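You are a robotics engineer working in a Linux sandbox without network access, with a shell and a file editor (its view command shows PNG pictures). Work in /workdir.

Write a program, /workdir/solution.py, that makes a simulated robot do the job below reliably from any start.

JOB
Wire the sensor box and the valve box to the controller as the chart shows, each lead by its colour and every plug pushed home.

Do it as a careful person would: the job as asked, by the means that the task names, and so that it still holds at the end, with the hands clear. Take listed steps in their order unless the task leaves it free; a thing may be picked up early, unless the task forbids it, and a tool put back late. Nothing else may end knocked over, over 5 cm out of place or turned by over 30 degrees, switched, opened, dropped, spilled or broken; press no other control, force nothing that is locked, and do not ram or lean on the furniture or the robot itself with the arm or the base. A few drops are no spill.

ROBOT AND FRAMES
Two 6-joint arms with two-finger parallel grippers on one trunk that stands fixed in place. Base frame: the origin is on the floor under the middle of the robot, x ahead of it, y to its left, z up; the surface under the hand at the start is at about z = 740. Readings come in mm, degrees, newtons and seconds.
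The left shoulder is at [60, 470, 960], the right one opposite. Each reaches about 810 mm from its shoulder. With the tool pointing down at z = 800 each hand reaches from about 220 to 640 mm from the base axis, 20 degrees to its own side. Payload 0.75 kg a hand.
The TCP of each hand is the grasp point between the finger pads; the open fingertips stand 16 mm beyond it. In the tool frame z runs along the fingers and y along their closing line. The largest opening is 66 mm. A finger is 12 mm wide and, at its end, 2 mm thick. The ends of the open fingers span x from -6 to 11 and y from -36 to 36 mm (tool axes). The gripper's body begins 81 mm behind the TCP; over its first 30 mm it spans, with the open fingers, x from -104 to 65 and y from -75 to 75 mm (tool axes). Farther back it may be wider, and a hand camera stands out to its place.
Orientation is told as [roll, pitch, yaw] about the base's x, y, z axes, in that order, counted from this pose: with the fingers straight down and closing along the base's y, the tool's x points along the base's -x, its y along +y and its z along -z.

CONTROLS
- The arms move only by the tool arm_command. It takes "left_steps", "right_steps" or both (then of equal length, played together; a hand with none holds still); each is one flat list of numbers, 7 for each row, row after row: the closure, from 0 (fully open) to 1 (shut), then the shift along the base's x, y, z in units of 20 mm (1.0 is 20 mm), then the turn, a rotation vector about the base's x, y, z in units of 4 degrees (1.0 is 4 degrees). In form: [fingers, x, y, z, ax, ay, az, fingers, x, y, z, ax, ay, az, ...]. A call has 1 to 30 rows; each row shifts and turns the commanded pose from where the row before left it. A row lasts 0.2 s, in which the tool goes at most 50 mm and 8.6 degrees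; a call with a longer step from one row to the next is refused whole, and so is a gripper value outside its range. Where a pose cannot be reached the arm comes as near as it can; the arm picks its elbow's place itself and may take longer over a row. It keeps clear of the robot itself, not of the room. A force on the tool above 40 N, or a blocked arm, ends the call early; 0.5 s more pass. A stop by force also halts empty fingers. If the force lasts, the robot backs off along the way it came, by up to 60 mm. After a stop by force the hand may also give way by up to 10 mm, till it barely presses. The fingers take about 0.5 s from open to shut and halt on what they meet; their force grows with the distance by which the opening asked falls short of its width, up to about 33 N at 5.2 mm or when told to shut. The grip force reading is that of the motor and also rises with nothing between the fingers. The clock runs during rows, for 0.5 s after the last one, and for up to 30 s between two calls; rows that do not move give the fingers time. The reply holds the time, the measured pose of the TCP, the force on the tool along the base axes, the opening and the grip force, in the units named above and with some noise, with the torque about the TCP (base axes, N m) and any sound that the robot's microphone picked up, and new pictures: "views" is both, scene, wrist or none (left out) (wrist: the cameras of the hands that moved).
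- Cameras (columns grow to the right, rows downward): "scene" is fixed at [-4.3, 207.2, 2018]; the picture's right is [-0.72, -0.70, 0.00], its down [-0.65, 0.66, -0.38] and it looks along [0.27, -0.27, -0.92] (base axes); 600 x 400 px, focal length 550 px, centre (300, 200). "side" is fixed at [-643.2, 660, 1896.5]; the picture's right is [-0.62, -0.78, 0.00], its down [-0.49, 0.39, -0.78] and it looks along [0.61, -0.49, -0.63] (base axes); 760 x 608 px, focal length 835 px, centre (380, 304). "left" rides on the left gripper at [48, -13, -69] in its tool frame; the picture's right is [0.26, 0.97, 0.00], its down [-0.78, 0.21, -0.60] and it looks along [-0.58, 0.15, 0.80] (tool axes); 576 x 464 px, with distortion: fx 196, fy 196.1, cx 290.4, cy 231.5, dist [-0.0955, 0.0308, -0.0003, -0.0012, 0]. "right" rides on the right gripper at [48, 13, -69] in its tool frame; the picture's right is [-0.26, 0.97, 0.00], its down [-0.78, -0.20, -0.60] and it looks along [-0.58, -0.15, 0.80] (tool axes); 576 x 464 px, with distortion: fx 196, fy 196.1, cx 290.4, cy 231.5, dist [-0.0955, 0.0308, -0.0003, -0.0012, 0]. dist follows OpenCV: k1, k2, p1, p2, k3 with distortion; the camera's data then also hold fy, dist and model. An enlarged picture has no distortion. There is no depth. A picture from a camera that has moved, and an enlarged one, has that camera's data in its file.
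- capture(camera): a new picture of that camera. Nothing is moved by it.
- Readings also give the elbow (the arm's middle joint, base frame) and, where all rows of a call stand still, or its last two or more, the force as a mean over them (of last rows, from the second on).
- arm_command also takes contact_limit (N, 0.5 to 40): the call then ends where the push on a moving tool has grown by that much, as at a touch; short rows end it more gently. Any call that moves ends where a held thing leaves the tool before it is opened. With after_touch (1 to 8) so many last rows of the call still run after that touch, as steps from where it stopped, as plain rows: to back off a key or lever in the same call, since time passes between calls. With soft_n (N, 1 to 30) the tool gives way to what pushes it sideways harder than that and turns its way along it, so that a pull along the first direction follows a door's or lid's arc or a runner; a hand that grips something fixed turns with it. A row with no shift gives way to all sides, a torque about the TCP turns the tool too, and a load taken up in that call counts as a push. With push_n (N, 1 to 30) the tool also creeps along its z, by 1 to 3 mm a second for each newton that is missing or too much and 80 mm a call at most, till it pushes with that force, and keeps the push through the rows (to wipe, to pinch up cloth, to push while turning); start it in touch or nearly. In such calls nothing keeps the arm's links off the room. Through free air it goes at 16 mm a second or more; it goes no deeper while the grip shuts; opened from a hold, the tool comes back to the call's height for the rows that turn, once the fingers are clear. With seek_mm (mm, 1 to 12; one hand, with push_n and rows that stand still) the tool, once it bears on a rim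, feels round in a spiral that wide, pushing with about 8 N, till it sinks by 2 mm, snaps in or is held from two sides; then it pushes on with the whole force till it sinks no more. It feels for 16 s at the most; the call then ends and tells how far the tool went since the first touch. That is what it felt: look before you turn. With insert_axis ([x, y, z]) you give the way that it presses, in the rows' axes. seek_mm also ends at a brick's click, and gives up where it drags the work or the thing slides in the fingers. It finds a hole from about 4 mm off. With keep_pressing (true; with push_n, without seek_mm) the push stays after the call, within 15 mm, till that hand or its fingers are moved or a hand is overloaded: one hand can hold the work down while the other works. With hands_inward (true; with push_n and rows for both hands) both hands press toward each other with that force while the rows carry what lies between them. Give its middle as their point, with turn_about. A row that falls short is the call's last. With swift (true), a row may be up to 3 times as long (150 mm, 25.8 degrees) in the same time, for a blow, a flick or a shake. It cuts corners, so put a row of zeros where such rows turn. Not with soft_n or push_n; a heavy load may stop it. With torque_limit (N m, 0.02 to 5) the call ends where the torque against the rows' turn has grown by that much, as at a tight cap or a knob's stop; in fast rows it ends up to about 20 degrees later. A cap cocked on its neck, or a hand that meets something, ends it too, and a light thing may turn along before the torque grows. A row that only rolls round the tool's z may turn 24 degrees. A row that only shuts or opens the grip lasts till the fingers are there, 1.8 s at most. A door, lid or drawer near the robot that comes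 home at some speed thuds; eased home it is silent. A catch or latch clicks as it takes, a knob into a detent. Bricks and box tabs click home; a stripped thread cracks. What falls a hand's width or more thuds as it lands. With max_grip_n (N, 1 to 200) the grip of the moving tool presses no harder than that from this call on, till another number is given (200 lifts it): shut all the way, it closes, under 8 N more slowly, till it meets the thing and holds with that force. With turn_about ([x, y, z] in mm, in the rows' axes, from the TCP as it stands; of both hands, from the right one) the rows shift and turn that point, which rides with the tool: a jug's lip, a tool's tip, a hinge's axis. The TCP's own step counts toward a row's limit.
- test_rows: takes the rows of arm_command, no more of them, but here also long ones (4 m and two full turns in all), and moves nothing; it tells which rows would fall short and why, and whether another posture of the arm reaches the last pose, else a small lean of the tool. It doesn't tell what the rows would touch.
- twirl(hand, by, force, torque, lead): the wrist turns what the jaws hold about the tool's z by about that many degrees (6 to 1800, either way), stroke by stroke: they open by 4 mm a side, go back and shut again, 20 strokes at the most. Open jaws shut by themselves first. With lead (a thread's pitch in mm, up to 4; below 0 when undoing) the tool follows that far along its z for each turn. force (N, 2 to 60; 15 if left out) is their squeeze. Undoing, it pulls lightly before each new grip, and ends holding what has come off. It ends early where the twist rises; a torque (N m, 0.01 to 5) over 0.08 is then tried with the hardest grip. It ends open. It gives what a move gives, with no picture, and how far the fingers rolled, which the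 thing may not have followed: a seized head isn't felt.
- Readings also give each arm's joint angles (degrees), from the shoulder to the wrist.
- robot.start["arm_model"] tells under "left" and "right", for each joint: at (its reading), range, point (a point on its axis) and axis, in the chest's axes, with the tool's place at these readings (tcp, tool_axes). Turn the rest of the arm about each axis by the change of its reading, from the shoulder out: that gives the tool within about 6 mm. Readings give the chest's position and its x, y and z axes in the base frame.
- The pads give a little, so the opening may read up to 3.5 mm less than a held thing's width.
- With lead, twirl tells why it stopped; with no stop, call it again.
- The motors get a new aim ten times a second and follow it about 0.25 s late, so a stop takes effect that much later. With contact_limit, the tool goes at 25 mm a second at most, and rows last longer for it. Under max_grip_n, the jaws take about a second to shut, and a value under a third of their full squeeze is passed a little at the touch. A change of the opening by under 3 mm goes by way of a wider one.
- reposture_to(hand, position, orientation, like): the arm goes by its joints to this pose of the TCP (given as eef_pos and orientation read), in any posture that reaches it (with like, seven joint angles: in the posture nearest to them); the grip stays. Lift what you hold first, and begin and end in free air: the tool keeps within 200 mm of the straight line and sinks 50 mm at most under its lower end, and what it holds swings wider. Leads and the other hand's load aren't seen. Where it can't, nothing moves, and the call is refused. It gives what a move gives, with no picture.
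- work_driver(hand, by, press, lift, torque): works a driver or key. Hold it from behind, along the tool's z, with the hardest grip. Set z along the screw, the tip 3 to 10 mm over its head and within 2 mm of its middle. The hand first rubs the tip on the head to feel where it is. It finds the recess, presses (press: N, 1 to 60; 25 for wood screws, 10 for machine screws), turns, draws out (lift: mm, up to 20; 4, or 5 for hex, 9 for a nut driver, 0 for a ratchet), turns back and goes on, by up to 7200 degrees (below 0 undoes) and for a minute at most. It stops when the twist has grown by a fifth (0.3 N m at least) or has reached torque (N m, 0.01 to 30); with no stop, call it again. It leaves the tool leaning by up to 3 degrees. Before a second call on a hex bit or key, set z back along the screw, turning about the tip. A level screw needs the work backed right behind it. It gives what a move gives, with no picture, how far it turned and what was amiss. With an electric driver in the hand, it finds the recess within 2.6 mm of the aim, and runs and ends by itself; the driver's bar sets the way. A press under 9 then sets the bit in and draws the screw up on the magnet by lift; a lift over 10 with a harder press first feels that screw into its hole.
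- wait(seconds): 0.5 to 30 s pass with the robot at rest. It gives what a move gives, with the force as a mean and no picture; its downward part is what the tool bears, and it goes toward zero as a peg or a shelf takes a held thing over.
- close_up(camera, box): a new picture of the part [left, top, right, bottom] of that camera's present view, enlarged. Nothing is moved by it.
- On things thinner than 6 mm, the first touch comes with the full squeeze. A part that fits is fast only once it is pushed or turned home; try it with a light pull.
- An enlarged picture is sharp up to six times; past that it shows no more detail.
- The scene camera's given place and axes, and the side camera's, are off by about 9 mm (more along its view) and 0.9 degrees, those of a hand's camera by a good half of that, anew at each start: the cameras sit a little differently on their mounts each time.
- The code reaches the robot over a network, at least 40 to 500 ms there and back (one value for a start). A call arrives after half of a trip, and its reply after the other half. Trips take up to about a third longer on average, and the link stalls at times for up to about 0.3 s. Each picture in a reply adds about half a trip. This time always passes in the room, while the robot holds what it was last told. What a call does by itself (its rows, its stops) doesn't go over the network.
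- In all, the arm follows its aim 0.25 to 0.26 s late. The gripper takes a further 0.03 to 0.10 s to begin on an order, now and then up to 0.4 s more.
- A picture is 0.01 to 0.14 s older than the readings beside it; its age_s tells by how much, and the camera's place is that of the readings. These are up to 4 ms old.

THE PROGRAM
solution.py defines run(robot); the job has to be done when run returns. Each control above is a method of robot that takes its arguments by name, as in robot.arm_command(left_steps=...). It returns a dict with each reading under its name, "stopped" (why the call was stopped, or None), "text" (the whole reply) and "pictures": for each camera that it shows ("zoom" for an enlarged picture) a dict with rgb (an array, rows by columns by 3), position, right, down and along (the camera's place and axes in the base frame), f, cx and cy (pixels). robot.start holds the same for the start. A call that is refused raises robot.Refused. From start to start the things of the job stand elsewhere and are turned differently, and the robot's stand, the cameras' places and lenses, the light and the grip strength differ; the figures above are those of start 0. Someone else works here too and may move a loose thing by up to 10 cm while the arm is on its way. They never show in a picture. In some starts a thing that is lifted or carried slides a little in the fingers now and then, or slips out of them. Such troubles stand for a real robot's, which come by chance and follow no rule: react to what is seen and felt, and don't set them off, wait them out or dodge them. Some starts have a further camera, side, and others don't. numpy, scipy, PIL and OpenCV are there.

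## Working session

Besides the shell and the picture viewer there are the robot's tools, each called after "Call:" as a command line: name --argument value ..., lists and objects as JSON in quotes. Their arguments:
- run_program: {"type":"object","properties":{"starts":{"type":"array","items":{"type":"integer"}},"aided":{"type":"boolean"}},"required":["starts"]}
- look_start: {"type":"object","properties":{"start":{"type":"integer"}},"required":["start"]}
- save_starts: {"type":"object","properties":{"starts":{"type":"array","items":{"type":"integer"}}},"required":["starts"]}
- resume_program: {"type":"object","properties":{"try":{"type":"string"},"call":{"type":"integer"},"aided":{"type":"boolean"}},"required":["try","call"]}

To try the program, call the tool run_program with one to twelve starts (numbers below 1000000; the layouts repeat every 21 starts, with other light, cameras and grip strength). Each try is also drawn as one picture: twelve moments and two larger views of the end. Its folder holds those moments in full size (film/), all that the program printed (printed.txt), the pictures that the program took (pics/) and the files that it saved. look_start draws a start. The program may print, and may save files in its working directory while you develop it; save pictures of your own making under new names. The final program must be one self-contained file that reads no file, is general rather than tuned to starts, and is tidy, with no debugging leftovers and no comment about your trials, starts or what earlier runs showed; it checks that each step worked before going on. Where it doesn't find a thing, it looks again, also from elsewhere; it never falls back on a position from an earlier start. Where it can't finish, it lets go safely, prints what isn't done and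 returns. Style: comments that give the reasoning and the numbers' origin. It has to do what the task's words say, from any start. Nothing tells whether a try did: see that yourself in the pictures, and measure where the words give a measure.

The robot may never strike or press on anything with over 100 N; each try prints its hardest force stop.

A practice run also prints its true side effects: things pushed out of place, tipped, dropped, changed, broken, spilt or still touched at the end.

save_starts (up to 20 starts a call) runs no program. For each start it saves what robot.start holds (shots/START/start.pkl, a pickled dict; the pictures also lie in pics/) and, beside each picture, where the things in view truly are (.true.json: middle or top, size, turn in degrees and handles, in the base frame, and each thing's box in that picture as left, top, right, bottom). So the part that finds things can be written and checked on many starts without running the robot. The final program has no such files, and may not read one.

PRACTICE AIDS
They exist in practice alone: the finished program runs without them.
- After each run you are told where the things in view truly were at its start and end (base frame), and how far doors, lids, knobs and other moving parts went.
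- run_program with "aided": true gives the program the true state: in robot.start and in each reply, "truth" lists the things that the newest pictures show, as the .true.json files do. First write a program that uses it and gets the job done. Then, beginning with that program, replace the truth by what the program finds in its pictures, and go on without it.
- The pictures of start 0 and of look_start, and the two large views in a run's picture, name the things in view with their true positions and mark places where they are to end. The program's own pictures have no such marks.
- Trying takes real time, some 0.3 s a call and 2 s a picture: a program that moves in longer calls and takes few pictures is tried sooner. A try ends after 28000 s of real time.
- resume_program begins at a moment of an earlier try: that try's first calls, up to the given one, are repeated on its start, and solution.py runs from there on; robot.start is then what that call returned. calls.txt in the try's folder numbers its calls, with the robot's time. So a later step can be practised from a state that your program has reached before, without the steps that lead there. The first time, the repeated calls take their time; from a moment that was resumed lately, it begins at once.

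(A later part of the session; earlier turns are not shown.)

```bash
cd /workdir && grep -l stair runs/*/log.txt; grep stair runs/008_start1/log.txt | cut -c1-130 | head -38
```

```text
runs/008_start1/log.txt
runs/008_start3/log.txt
[125] stair [ 1.25  6.25 -0.06] [ 0.01 -0.32 -0.42] [ 0.47  1.01 -1.65  0.06  0.96  0.34]
[126] stair [ 2.05  5.95 -0.06] [ 0.01 -0.32 -0.52] [ 0.37  1.06 -1.75  0.1   0.99  0.29]
[127] stair [ 1.95  6.15 -0.16] [ 0.01 -0.32 -0.52] [ 0.4   1.09 -1.78  0.1   1.01  0.31]
[128] stair [ 2.15  5.95 -0.56] [ 0.01 -0.32 -0.62] [ 0.38  1.15 -1.79  0.06  1.03  0.43]
[129] stair [ 2.05  6.15 -0.66] [ 0.01 -0.32 -0.62] [ 0.4   1.18 -1.82  0.06  1.04  0.45]
[130] stair [ 2.05  6.35 -0.76] [ 0.01 -0.22 -0.52] [ 0.37  1.19 -1.87  0.25  0.99  0.18]
[131] stair [ 2.05  6.65 -0.76] [-0.07 -0.23 -0.58] [ 0.42  1.27 -2.02  0.3   1.16  0.15]
[132] stair [ 1.85  6.75 -0.36] [-0.07 -0.23 -0.58] [ 0.44  1.23 -2.03  0.35  1.21  0.1 ]
[133] stair [ 2.55  6.45 -0.06] [ 0.01 -0.22 -0.62] [ 0.33  1.2  -2.05  0.39  1.14  0.04]
[134] stair [ 2.55  6.65 -0.16] [ 0.01 -0.22 -0.62] [ 0.35  1.23 -2.09  0.4   1.15  0.04]
[135] stair [ 1.75  6.05 -0.76] [-0.07 -0.23 -0.38] [ 0.37  1.13 -1.76  0.2   0.94  0.09]
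[136] stair [ 1.65  6.35 -0.56] [-0.07 -0.23 -0.48] [ 0.42  1.16 -1.87  0.26  1.07  0.12]
[137] stair [ 1.65  6.85 -0.36] [ 0.01 -0.22 -0.52] [ 0.44  1.19 -1.96  0.32  1.09  0.14]
[138] stair [1.05 6.25 0.24] [ 0.09 -0.22 -0.46] [ 0.44  0.95 -1.68  0.28  0.96  0.2 ]
[139] stair [1.05 6.45 0.14] [ 0.09 -0.22 -0.46] [ 0.45  0.99 -1.72  0.28  0.98  0.2 ]
[140] stair [0.95 6.65 0.04] [ 0.09 -0.22 -0.46] [ 0.48  1.02 -1.75  0.28  0.99  0.22]
[141] stair [1.15 6.45 0.54] [ 0.17 -0.22 -0.5 ] [ 0.43  0.94 -1.72  0.32  0.96  0.2 ]
[142] stair [1.15 6.65 0.44] [ 0.09 -0.22 -0.56] [ 0.47  1.02 -1.85  0.36  1.11  0.19]
[143] stair [1.15 6.55 0.34] [ 0.17 -0.22 -0.5 ] [ 0.44  0.97 -1.74  0.31  0.95  0.23]
[144] stair [ 1.05  6.45 -0.16] [ 0.09 -0.22 -0.56] [ 0.47  1.05 -1.77  0.26  1.03  0.31]
[145] stair [ 0.85  6.05 -0.46] [ 0.09 -0.22 -0.56] [ 0.46  1.02 -1.63  0.18  0.96  0.42]
[146] stair [ 0.85  5.95 -0.46] [ 0.09 -0.22 -0.56] [ 0.46  1.   -1.61  0.17  0.95  0.42]
[147] stair [ 0.85  5.75 -0.86] [ 0.09 -0.22 -0.56] [ 0.44  1.02 -1.55  0.1   0.89  0.5 ]
[148] stair [ 1.05  5.75 -0.86] [ 0.17 -0.22 -0.6 ] [ 0.41  1.02 -1.55  0.11  0.83  0.55]
[149] stair [ 1.05  5.65 -1.26] [ 0.17 -0.22 -0.6 ] [ 0.4   1.05 -1.51  0.05  0.79  0.63]
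[150] stair [ 0.85  5.45 -1.76] [ 0.08 -0.12 -0.66] [ 0.41  1.11 -1.55  0.18  0.88  0.54]
[151] stair [ 1.05  5.45 -0.56] [ 0.17 -0.22 -0.6 ] [ 0.39  0.95 -1.49  0.12  0.83  0.52]
[152] stair [ 0.85  5.15 -1.16] [ 0.08 -0.12 -0.66] [ 0.39  1.   -1.5   0.24  0.9   0.45]
[153] stair [ 0.85  4.95 -1.06] [ 0.08 -0.12 -0.56] [ 0.36  0.94 -1.41  0.22  0.8   0.38]
[154] stair [ 0.85  4.85 -0.86] [ 0.08 -0.12 -0.66] [ 0.37  0.93 -1.44  0.25  0.9   0.42]
[155] stair [ 0.85  4.75 -1.26] [ 0.08 -0.12 -0.66] [ 0.36  0.96 -1.41  0.2   0.85  0.49]
[156] stair [ 1.05  4.25 -2.16] [-0.08 -0.13 -0.58] [ 0.32  1.05 -1.35  0.08  0.81  0.46]
[157] stair [ 1.05  4.25 -2.46] [-0.08 -0.13 -0.58] [ 0.32  1.08 -1.34  0.04  0.78  0.51]
[158] stair [ 1.15  4.05 -2.76] [-0.08 -0.03 -0.68] [ 0.28  1.12 -1.4   0.21  0.83  0.42]
[159] stair [ 1.45  4.05 -1.96] [ 0.   -0.12 -0.72] [ 0.27  1.04 -1.39  0.12  0.83  0.53]
[160] stair [ 1.45  3.95 -2.36] [ 0.   -0.12 -0.72] [ 0.26  1.07 -1.35  0.06  0.78  0.6 ]
[161] stair [ 1.45  3.95 -2.26] [ 0.   -0.12 -0.66] [ 0.25  1.05 -1.33  0.06  0.74  0.54]
[162] stair [ 1.45  3.85 -2.16] [ 0.   -0.12 -0.6 ] [ 0.24  1.01 -1.28  0.05  0.69  0.49]
```

```bash
cd /workdir && ls && wc -l src/*.py && cat src/a_geom.py src/c_arm.py
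```

```text
__pycache__
build.sh
dev_wrap.py
devlib.py
e_job_old.py
exp1.py
exp2.py
exp3.py
exp4.py
jd.pkl
jd.py
kin0.py
lg.py
mont.py
pics
plot.py
rec.py
runs
sheet.py
shots
solution.py
src
src_all.py
start0
t1.py
t10.py
t11.py
t12.py
t13.py
t14.py
t15.py
t16.py
t17.py
t18.py
t19.py
t2.py
t20.py
t21.py
t22.py
t3.py
t4.py
t5.py
t6.py
t7.py
t8.py
t9.py
v
views.pkl
vis0.py
  212 src/a_geom.py
  406 src/b_vision.py
  238 src/c_arm.py
  105 src/d_survey.py
  599 src/e_job.py
 1560 total
import functools
from types import SimpleNamespace

import cv2
import numpy as np
from scipy.ndimage import map_coordinates
from scipy.optimize import least_squares
from scipy.spatial.transform import Rotation

rad = np.radians
UP = np.array([0.0, 0.0, 1.0])


# ---------------------------------------------------------------- geometry

def pose(rotation=np.eye(3), position=(0, 0, 0)):
    out = np.eye(4)
    out[:3, :3], out[:3, 3] = rotation, position
    return out


def turn(vector):
    return Rotation.from_rotvec(vector).as_matrix()


def apply(frame, points):
    return np.asarray(points, float) @ frame[:3, :3].T + frame[:3, 3]


def nudged(frame, change):
    """The frame shifted by change[:3] and turned about its own origin by change[3:]."""
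    return pose(turn(change[3:]) @ frame[:3, :3], frame[:3, 3] + change[:3])


def difference(goal, frame):
    """The change for which nudged(frame, change) is the goal."""
    return np.r_[goal[:3, 3] - frame[:3, 3],
                 Rotation.from_matrix(goal[:3, :3] @ frame[:3, :3].T).as_rotvec()]


def unit(vector):
    return vector / np.linalg.norm(vector, axis=-1, keepdims=True)


def pointing(position, heading, rise=0.0):
    """A frame whose x has this heading and rise, and whose y is level."""
    return pose(turn(UP * heading) @ turn([0, -rise, 0]), position)


def heading_of(frame):
    return np.arctan2(frame[1, 0], frame[0, 0])


def wrapped(angle):
    return (angle + np.pi) % (2 * np.pi) - np.pi


def nearest_rotation(matrix):
    left, _, right = np.linalg.svd(matrix)
    return left @ right


# ---------------------------------------------------------------- pictures

class Picture:
    """One picture. `read` is the camera's pose as reported, `pose` the best guess of it."""

    def __init__(self, data):
        self.rgb = data["rgb"].astype(np.float32)
        self.grey = self.rgb.mean(axis=2)
        self.height, self.width = self.grey.shape
        axes = np.array([data["right"], data["down"], data["along"]]).T
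        self.read = self.pose = pose(nearest_rotation(axes), data["position"])
        self.f = data["f"]
        # The given centre counts from the picture's edge, an array from its first pixel's middle.
        self.lens = np.array([[self.f, 0, data["cx"] - 0.5],
                              [0, data.get("fy", self.f), data["cy"] - 0.5], [0, 0, 1]])
        self.dist = np.array(data.get("dist", np.zeros(5)), float)
        self._masks = {}

    @property
    def eye(self):
        return self.pose[:3, 3]

    def project(self, points, camera=None):
        """Pixels of world points. What lies behind the camera lands far outside."""
        camera = self.pose if camera is None else camera
        local = (np.asarray(points, float) - camera[:3, 3]) @ camera[:3, :3]
        x, y = np.moveaxis(local[..., :2] / np.maximum(local[..., 2:], 1e-3), -1, 0)
        k1, k2, p1, p2, k3 = self.dist
        r = np.minimum(x * x + y * y, 9.0)
        gain = 1 + r * (k1 + r * (k2 + r * k3))
        u = x * gain + 2 * p1 * x * y + p2 * (r + 2 * x * x)
        v = y * gain + 2 * p2 * x * y + p1 * (r + 2 * y * y)
        pixels = np.stack([u, v], -1) * np.diag(self.lens)[:2] + self.lens[:2, 2]
        return np.where(local[..., 2:] > 1, np.clip(pixels, -1e4, 1e4), -1e4)

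    def rays(self, pixels):
        """Unit directions, in the world, of an (n, 2) array of pixels."""
        flat = cv2.undistortPointsIter(np.asarray(pixels, float).reshape(-1, 1, 2), self.lens,
                                       self.dist, None, None, (3, 30, 1e-9)).reshape(-1, 2)
        return unit(np.c_[flat, np.ones(len(flat))]) @ self.pose[:3, :3].T

    def on_level(self, pixels, height):
        """Where the pixels' rays meet a level plane; rays that don't go down end far away."""
        rays = self.rays(pixels)
        return self.eye + rays * ((self.eye[2] - height) / np.maximum(-rays[:, 2:], 1e-3))

    def shows(self, pixels, margin=0):
        return np.all((pixels >= margin) & (pixels <= np.array([self.width, self.height]) - 1 - margin), -1)

    def sample(self, image, pixels):
        return map_coordinates(image, [pixels[..., 1], pixels[..., 0]], order=1, mode="nearest")

    def mask(self, kind):
        """1 where the picture has a lead's colour, any of them ("lead"), or the fingers' "black"."""
        if kind not in self._masks:
            hue, saturation, value = cv2.split(cv2.cvtColor(self.rgb / 255, cv2.COLOR_RGB2HSV))
            if kind == "lead":
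                found = sum(self.mask(colour) for colour in HUES) > 0
            elif kind == "black":
                found = (self.rgb.max(axis=2) < 0.42 * np.percentile(self.grey, 90)) & (self.mask("lead") == 0)
            else:
                middle, spread, least = HUES[kind]
                found = ((abs((hue - middle + 180) % 360 - 180) < spread)
                         & (saturation > least) & (saturation * value > 0.11))
            self._masks[kind] = found.astype(np.float32)
        return self._masks[kind]

    def strength(self, colour):
        """How much of the colour each pixel has; it steps up at a lead's edge on any ground."""
        r, g, b = cv2.split(self.rgb)
        return {"red": r - np.maximum(g, b), "yellow": np.minimum(r, g) - b,
                "green": g - np.maximum(r, b), "blue": b - np.maximum(r, g)}[colour]


# Per colour: hue and its spread in degrees, and the least saturation. Under warm light the beige
# table reaches a saturation of 0.5, hence the higher limit for its neighbours, red and yellow.
HUES = {"red": (0, 17, 0.55), "yellow": (48, 14, 0.62), "green": (132, 35, 0.38), "blue": (224, 15, 0.42)}


class Outline:
    """Points on a thing's outline, in its own frame, with the directions along and out of it."""

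    def __init__(self, points, along, outward):
        self.points, self.along, self.outward = (
            np.broadcast_to(np.asarray(part, float), np.shape(points)) for part in (points, along, outward))

    @staticmethod
    def joined(parts):
        return Outline(*(np.concatenate([getattr(part, name) for part in parts])
                         for name in ("points", "along", "outward")))

    @staticmethod
    def line(start, end, outward, count):
        start, end = np.array(start, float), np.array(end, float)
        share = (np.arange(count)[:, None] + 0.5) / count
        return Outline(start + share * (end - start), unit(end - start), outward)


def find_edges(picture, image, pixels, normals, reach, least_step):
    """Searches along each normal, `reach` pixels either way, for the place where the image falls
    most steeply. Gives the offsets, and whether there is a clear edge of the expected direction."""
    steps = np.arange(-np.ceil(reach) - 1, np.ceil(reach) + 1.1, 0.5)
    places = pixels[:, None] + normals[:, None] * steps[:, None]
    values = picture.sample(image, places)
    fall = values[:, :-4] - values[:, 4:]
    rows = np.arange(len(pixels))
    best = 1 + np.argmax(fall[:, 1:-1] * (1 - 0.3 * abs(steps[3:-3]) / (reach + 1)), axis=1)
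    before, peak, after = fall[rows, best - 1], fall[rows, best], fall[rows, best + 1]
    bend = before - 2 * peak + after
    between = np.clip(0.5 * (before - after) / np.minimum(bend, -1e-6), -1, 1)
    offsets = steps[best + 2] + 0.5 * between
    found = pixels + normals * offsets[:, None]
    across = normals[:, ::-1] * [1, -1]
    aside = abs(picture.sample(image, found + across) - picture.sample(image, found - across))
    return offsets, (peak > least_step) & (aside < 0.4 * peak) & (bend < 0) & picture.shows(found, 3)


def fit_outline(picture, image, outline_at, place, prior, reaches, least_step, accept=None, start=None):
    """Fits parameters so that an outline lies on the image's edges (bright inside, dark outside).

    outline_at(x) gives the Outline and place(x, points) its pixels. prior holds the standard
    deviations of the parameters about zero. Each entry of reaches is one round's search width in
    pixels. accept(inner, outer) may veto edges by the pixels just inside and outside of them.
    Gives the parameters, their covariance, the outline and which of its points found their edge."""
    prior = np.asarray(prior, float)
    x = np.zeros(len(prior)) if start is None else np.array(start, float)
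    for reach in reaches:
        outline = outline_at(x)
        pixels = place(x, outline.points)
        along = place(x, outline.points + 0.1 * outline.along) - pixels
        normals = unit(along[:, ::-1] * [1, -1] + 1e-12)
        normals *= np.sign(((place(x, outline.points + 0.1 * outline.outward) - pixels) * normals).sum(1))[:, None]
        offsets, good = find_edges(picture, image, pixels, normals, reach, least_step)
        edges = pixels + normals * offsets[:, None]
        if accept:
            good &= accept(edges - 2.5 * normals, edges + 2.5 * normals)

        def misses(x):
            return ((place(x, outline.points) - edges) * normals).sum(1)

        slopes = np.stack([(misses(x + 1e-3 * d) + offsets) / 1e-3 for d in np.diag(prior)], 1)
        # Tukey weights, narrowed step by step, drop the edges of other things. An edge point is
        # taken as good to 0.5 px, which allows for the errors that its neighbours share.
        step = np.zeros(len(x))
        for width in np.geomspace(2.0 * reach, max(0.4 * reach, 1.0), 6):
            weights = good * np.maximum(1 - ((slopes @ step - offsets) / width) ** 2, 0) ** 2 / 0.5 ** 2
            information = slopes.T @ (slopes * weights[:, None]) + np.eye(len(x))
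            step = np.linalg.solve(information, slopes.T @ (weights * offsets) - x / prior)
        x = x + step * prior
    return x, np.linalg.inv(information) * np.outer(prior, prior), outline, good & (abs(misses(x)) < 1.0)


# ---------------------------------------------------------------- an arm

FULL_OPENING = 66.0
HAND_DOWN = np.diag([-1.0, 1.0, -1.0])       # the tool's axes when its orientation reads zero
JOINTS = [0, 1, 3, 4, 5, 6]                  # of the seven that are read, the third is fixed
PLAY = rad([0.2, 0.5, 0.33, 0, 0, 0])        # half the lag that a joint shows on turning round
OFFSET_DOUBT = rad([1.2, 1.2, 1.2, 3.5, 2.5, 3.5])   # "mostly 2 to 6 degrees", mainly in the wrist


class Unfinished(Exception):
    """The job can't go on."""


def hand(position, heading=0.0, lean=0.0):
    """The tool's pose with the fingers leaning forward by `lean` from straight down."""
    return pointing(position, heading, lean) @ pose(HAND_DOWN)


class Arm:
    """One arm, moved in true poses.

    Its true joint angles are the read ones plus `offsets`, which the camera measures on the boxes.
    Its motors reach an angle only if they are aimed past it: by `sag` for the weight, which is
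    learnt from the readings, and by PLAY in the direction of travel for the friction."""

    def __init__(self, robot, side):
        self.robot, self.side = robot, side
        self.sign = 1 if side == "left" else -1
        start, model = robot.start, robot.start["arm_model"][side]
        chest = pose(nearest_rotation(np.array(start["chest axes"]).T), start["chest position"])
        self.zero = rad(model["at"])[JOINTS]
        self.limits = rad(model["range"])[JOINTS]
        self.pivots = apply(chest, np.array(model["point"])[JOINTS])
        self.axes = unit(np.array(model["axis"])[JOINTS]) @ chest[:3, :3].T
        self.tool = chest @ pose(nearest_rotation(np.array(model["tool_axes"]).T), model["tcp"])
        self.offsets, self.doubt = np.zeros(6), np.diag(OFFSET_DOUBT ** 2)
        self.sag, self.joints = np.zeros(6), self.zero
        self.aim = self.take(start)
        self.whole_view = Picture(start["pictures"][side])
        self.told_mount = self.mount = np.linalg.inv(self.aim) @ self.whole_view.read
        self.asked = FULL_OPENING

    # -- kinematics

    def chain(self, joints):
        """The tool's pose at these joint angles, and its change per radian of each of them."""
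        frame, axes, pivots = np.eye(4), [], []
        for axis, pivot, angle in zip(self.axes, self.pivots, joints - self.zero):
            axes.append(frame[:3, :3] @ axis)
            pivots.append(apply(frame, pivot))
            rotation = turn(axis * angle)
            frame = frame @ pose(rotation, pivot - rotation @ pivot)
        frame = frame @ self.tool
        return frame, np.r_[np.cross(axes, frame[:3, 3] - np.array(pivots)).T, np.array(axes).T]

    def solve(self, goal, joints):
        """The joint angles for a pose, near the given ones, or None if there are none."""
        for _ in range(40):
            frame, slopes = self.chain(joints)
            miss = difference(goal, frame)
            if np.abs(miss * [1, 1, 1, 300, 300, 300]).max() < 0.005:
                return joints
            step = np.linalg.lstsq(slopes, miss, rcond=None)[0]
            joints = joints + step / max(1.0, np.abs(step).max() / 0.35)
        return None

    def reach_margin(self, goal):
        """By how many mm the wrist could go farther from the shoulder; below 0 if out of reach."""
        shoulder, elbow, wrist = self.pivots[[1, 2, 4]]
        length = np.linalg.norm(elbow - shoulder) + np.linalg.norm(wrist - elbow)
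        return length - np.linalg.norm(apply(goal @ np.linalg.inv(self.tool), wrist) - shoulder)

    def allows(self, joints):
        """Whether true joint angles are well within range, with the wrist bent the usual way.
        A straight wrist would have to spin for the smallest sideways turn."""
        read = joints - self.offsets
        return (np.all((read > self.limits[:, 0] + rad(5)) & (read < self.limits[:, 1] - rad(5)))
                and min(read[4], joints[4]) > rad(7) and abs(read[3]) < rad(125))

    def posture(self, goal):
        """The true joint angles for a pose, or None if the arm can't take it."""
        joints = self.solve(goal, self.zero) if self.reach_margin(goal) > 8 else None
        if joints is None:
            return None
        if joints[4] < 0:
            joints = joints * [1, 1, 1, 1, -1, 1] + np.pi * np.array([0, 0, 0, 1, 0, 1])
        joints = wrapped(joints)
        return joints if self.allows(joints) else None

    def strain(self, goal):
        """0 for an easy pose, more for a stretched arm or a nearly straight wrist, inf if impossible."""
        joints = self.posture(goal)
        if joints is None:
            return np.inf
        return max(0, 1 - self.reach_margin(goal) / 60) ** 2 * 6 + max(0, 1 - joints[4] / rad(25)) ** 2 * 6

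    @property
    def pose(self):
        return self.chain(self.joints + self.offsets)[0]

    # -- readings

    def take(self, reply):
        """Notes a reply's readings and gives the tool's pose as read."""
        rotation = Rotation.from_euler("xyz", reply[self.side + "_orientation"], degrees=True).as_matrix()
        read = pose(rotation @ HAND_DOWN, reply[self.side + "_eef_pos"])
        self.update_joints(read, rad(reply[self.side + "_joint angles"])[JOINTS])
        self.opening = reply[self.side + "_gripper_width"]
        self.force = np.array(reply[self.side + "_wrist_force"])
        self.stopped, self.heard = reply["stopped"], str(reply.get("heard"))
        return read

    def update_joints(self, read, rough):
        # The pose is read finer than the joints. The offsets drift by some tenths of a degree for
        # each radian that the posture changes.
        joints = self.solve(read, rough)
        joints = rough if joints is None else joints
        travel = np.abs(joints - self.joints)[:5].max()
        self.doubt = self.doubt + np.eye(6) * (rad(0.25) ** 2 * travel + rad(0.03) ** 2)
        self.joints = joints

    def look(self, spots=None, box=None):
        """An enlarged picture from the hand: round some world points, or of a box of its view."""
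        if box is None:
            size = np.array([self.whole_view.width, self.whole_view.height])
            pixels = np.clip(self.whole_view.project(spots, self.pose @ self.mount), 0, size)
            low, high = pixels.min(axis=0), pixels.max(axis=0)
            half = size / 2 * np.clip(((high - low) / size).max(), 1 / 6, 1.0)
            middle = np.clip((low + high) / 2, half, size - half)
            box = [int(round(edge)) for edge in np.r_[middle - half, middle + half]]
        picture = Picture(self.robot.close_up(camera=self.side, box=box)["pictures"]["zoom"])
        self.update_joints(picture.read @ np.linalg.inv(self.told_mount), self.joints)
        picture.pose = self.pose @ self.mount
        return picture

    def correct(self, picture, row):
        """Corrects the offsets, and the picture's pose, by the sockets in the picture.
        Gives how much of each socket's rim was found."""
        tool, slopes = self.chain(self.joints + self.offsets)
        slopes[:3] += np.cross(slopes[3:].T, picture.eye - tool[:3, 3]).T
        root = np.linalg.cholesky(self.doubt)
        x, covariance, rims = row.fit(picture, slopes @ root)
        if rims.max() < 0.3:
            return 0 * rims
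        self.offsets = self.offsets + root @ x
        # Errors of the boxes' model don't average out over pictures, so some doubt always stays.
        self.doubt = root @ covariance @ root.T + np.eye(6) * rad(0.03) ** 2
        picture.pose = self.pose @ self.mount
        return rims

    # -- moving

    def send(self, aims, rest=2, **options):
        """Aims the motors at these poses, one a row, and then holds still for `rest` rows."""
        closure = float(np.clip(1 - self.asked / FULL_OPENING, 0, 1))
        rows = []
        for aim in aims:
            step = difference(aim, self.aim)
            count = int(np.ceil(max(np.linalg.norm(step[:3]) / 45, np.linalg.norm(step[3:]) / rad(8), 0.1)))
            rows += [[closure, *(step[:3] / 20 / count), *(step[3:] / rad(4) / count)]] * count
            self.aim = aim
        rows += [[closure, 0, 0, 0, 0, 0, 0]] * rest
        for first in range(0, len(rows), 30):
            steps = [float(number) for row in rows[first:first + 30] for number in row]
            read = self.take(self.robot.arm_command(**{self.side + "_steps": steps}, **options))
            if self.stopped:                 # a stop aims the motors at where the arm stands
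                self.aim = read
                return False
        return True

    def back_off(self, shift):
        """Shifts the aim blindly. After a push that ended without a stop, nobody knows where the
        motors are aimed; in free air that can be told from the readings again."""
        if self.send([nudged(self.aim, np.r_[shift, 0, 0, 0])]):
            way = np.linalg.solve(self.chain(self.joints)[1], np.r_[shift, 0, 0, 0])
            self.aim = self.chain(self.joints + self.sag + PLAY * np.sign(way))[0]

    def follow(self, path, learn):
        """Goes through these read joint angles, one set a row, making up for sag and friction."""
        aimed = self.solve(self.aim, self.joints + self.sag)
        drag = side = np.clip(0 if aimed is None else aimed - self.joints - self.sag, -PLAY, PLAY)
        steps = np.diff(np.r_[[self.joints], path], axis=0)
        ahead = steps.copy()                 # how far each joint still goes before it turns round
        for k in range(len(steps) - 2, -1, -1):
            ahead[k] += np.where(ahead[k] * ahead[k + 1] > 0, ahead[k + 1], 0)
        aims = []
        for joints, way in zip(path, ahead):
            side = np.where(abs(way) > rad(0.03), PLAY * np.sign(way), side)
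            drag = (drag + side) / 2         # a sudden change would swing the joint past its place
            aims.append(self.chain(joints + self.sag + drag)[0])
        done = self.send(aims)
        if done and learn:
            self.sag = self.sag + 0.6 * np.clip(path[-1] - self.joints, -rad(1.5), rad(1.5))
        return done

    def path_to(self, goals, pace):
        """Read joint angles through true poses, `pace` mm a row and slower toward the end. The way
        is straight where the joints allow it. None if a pose can't be reached."""
        frame, joints, path = self.pose, self.joints + self.offsets, []
        for goal in goals:
            change = difference(goal, frame)
            length = max(np.linalg.norm(change[:3]), np.linalg.norm(change[3:]) * 250, 0.01)
            left = [0.0]
            while left[-1] < length:
                gentle = min(0.7, length / 12) + 0.7 * left[-1] if goal is goals[-1] else pace
                left.append(left[-1] + min(pace, gentle))
            shares, leg = 1 - np.array(left[-2::-1]) / left[-1], [joints]
            for share in shares:
                leg.append(self.solve(nudged(frame, share * change), leg[-1]))
                if leg[-1] is None or not self.allows(leg[-1]):
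                    end = self.posture(goal)
                    if end is None:
                        return None
                    leg = [joints, *(joints + shares[:, None] * (end - joints))]
                    break
            path += leg[1:]
            frame, joints = goal, leg[-1]
        return np.array(path) - self.offsets

    def go(self, *goals, pace=30.0, opening=None, within=None, learn=True):
        """Moves through true poses; with `within`, corrects till the tool is that near the last.
        Tells whether it got there unhindered."""
        if opening is not None:
            self.asked = opening
        for _ in range(4):
            path = self.path_to(goals, pace)
            if path is None or not self.follow(path, learn):
                return False
            if within is None or np.linalg.norm(self.pose[:3, 3] - goals[-1][:3, 3]) < within:
                break
            goals = goals[-1:]
        return True

    def grip(self, opening):
        self.asked = opening
        self.send([], rest=4)                # the fingers need up to 0.9 s
```

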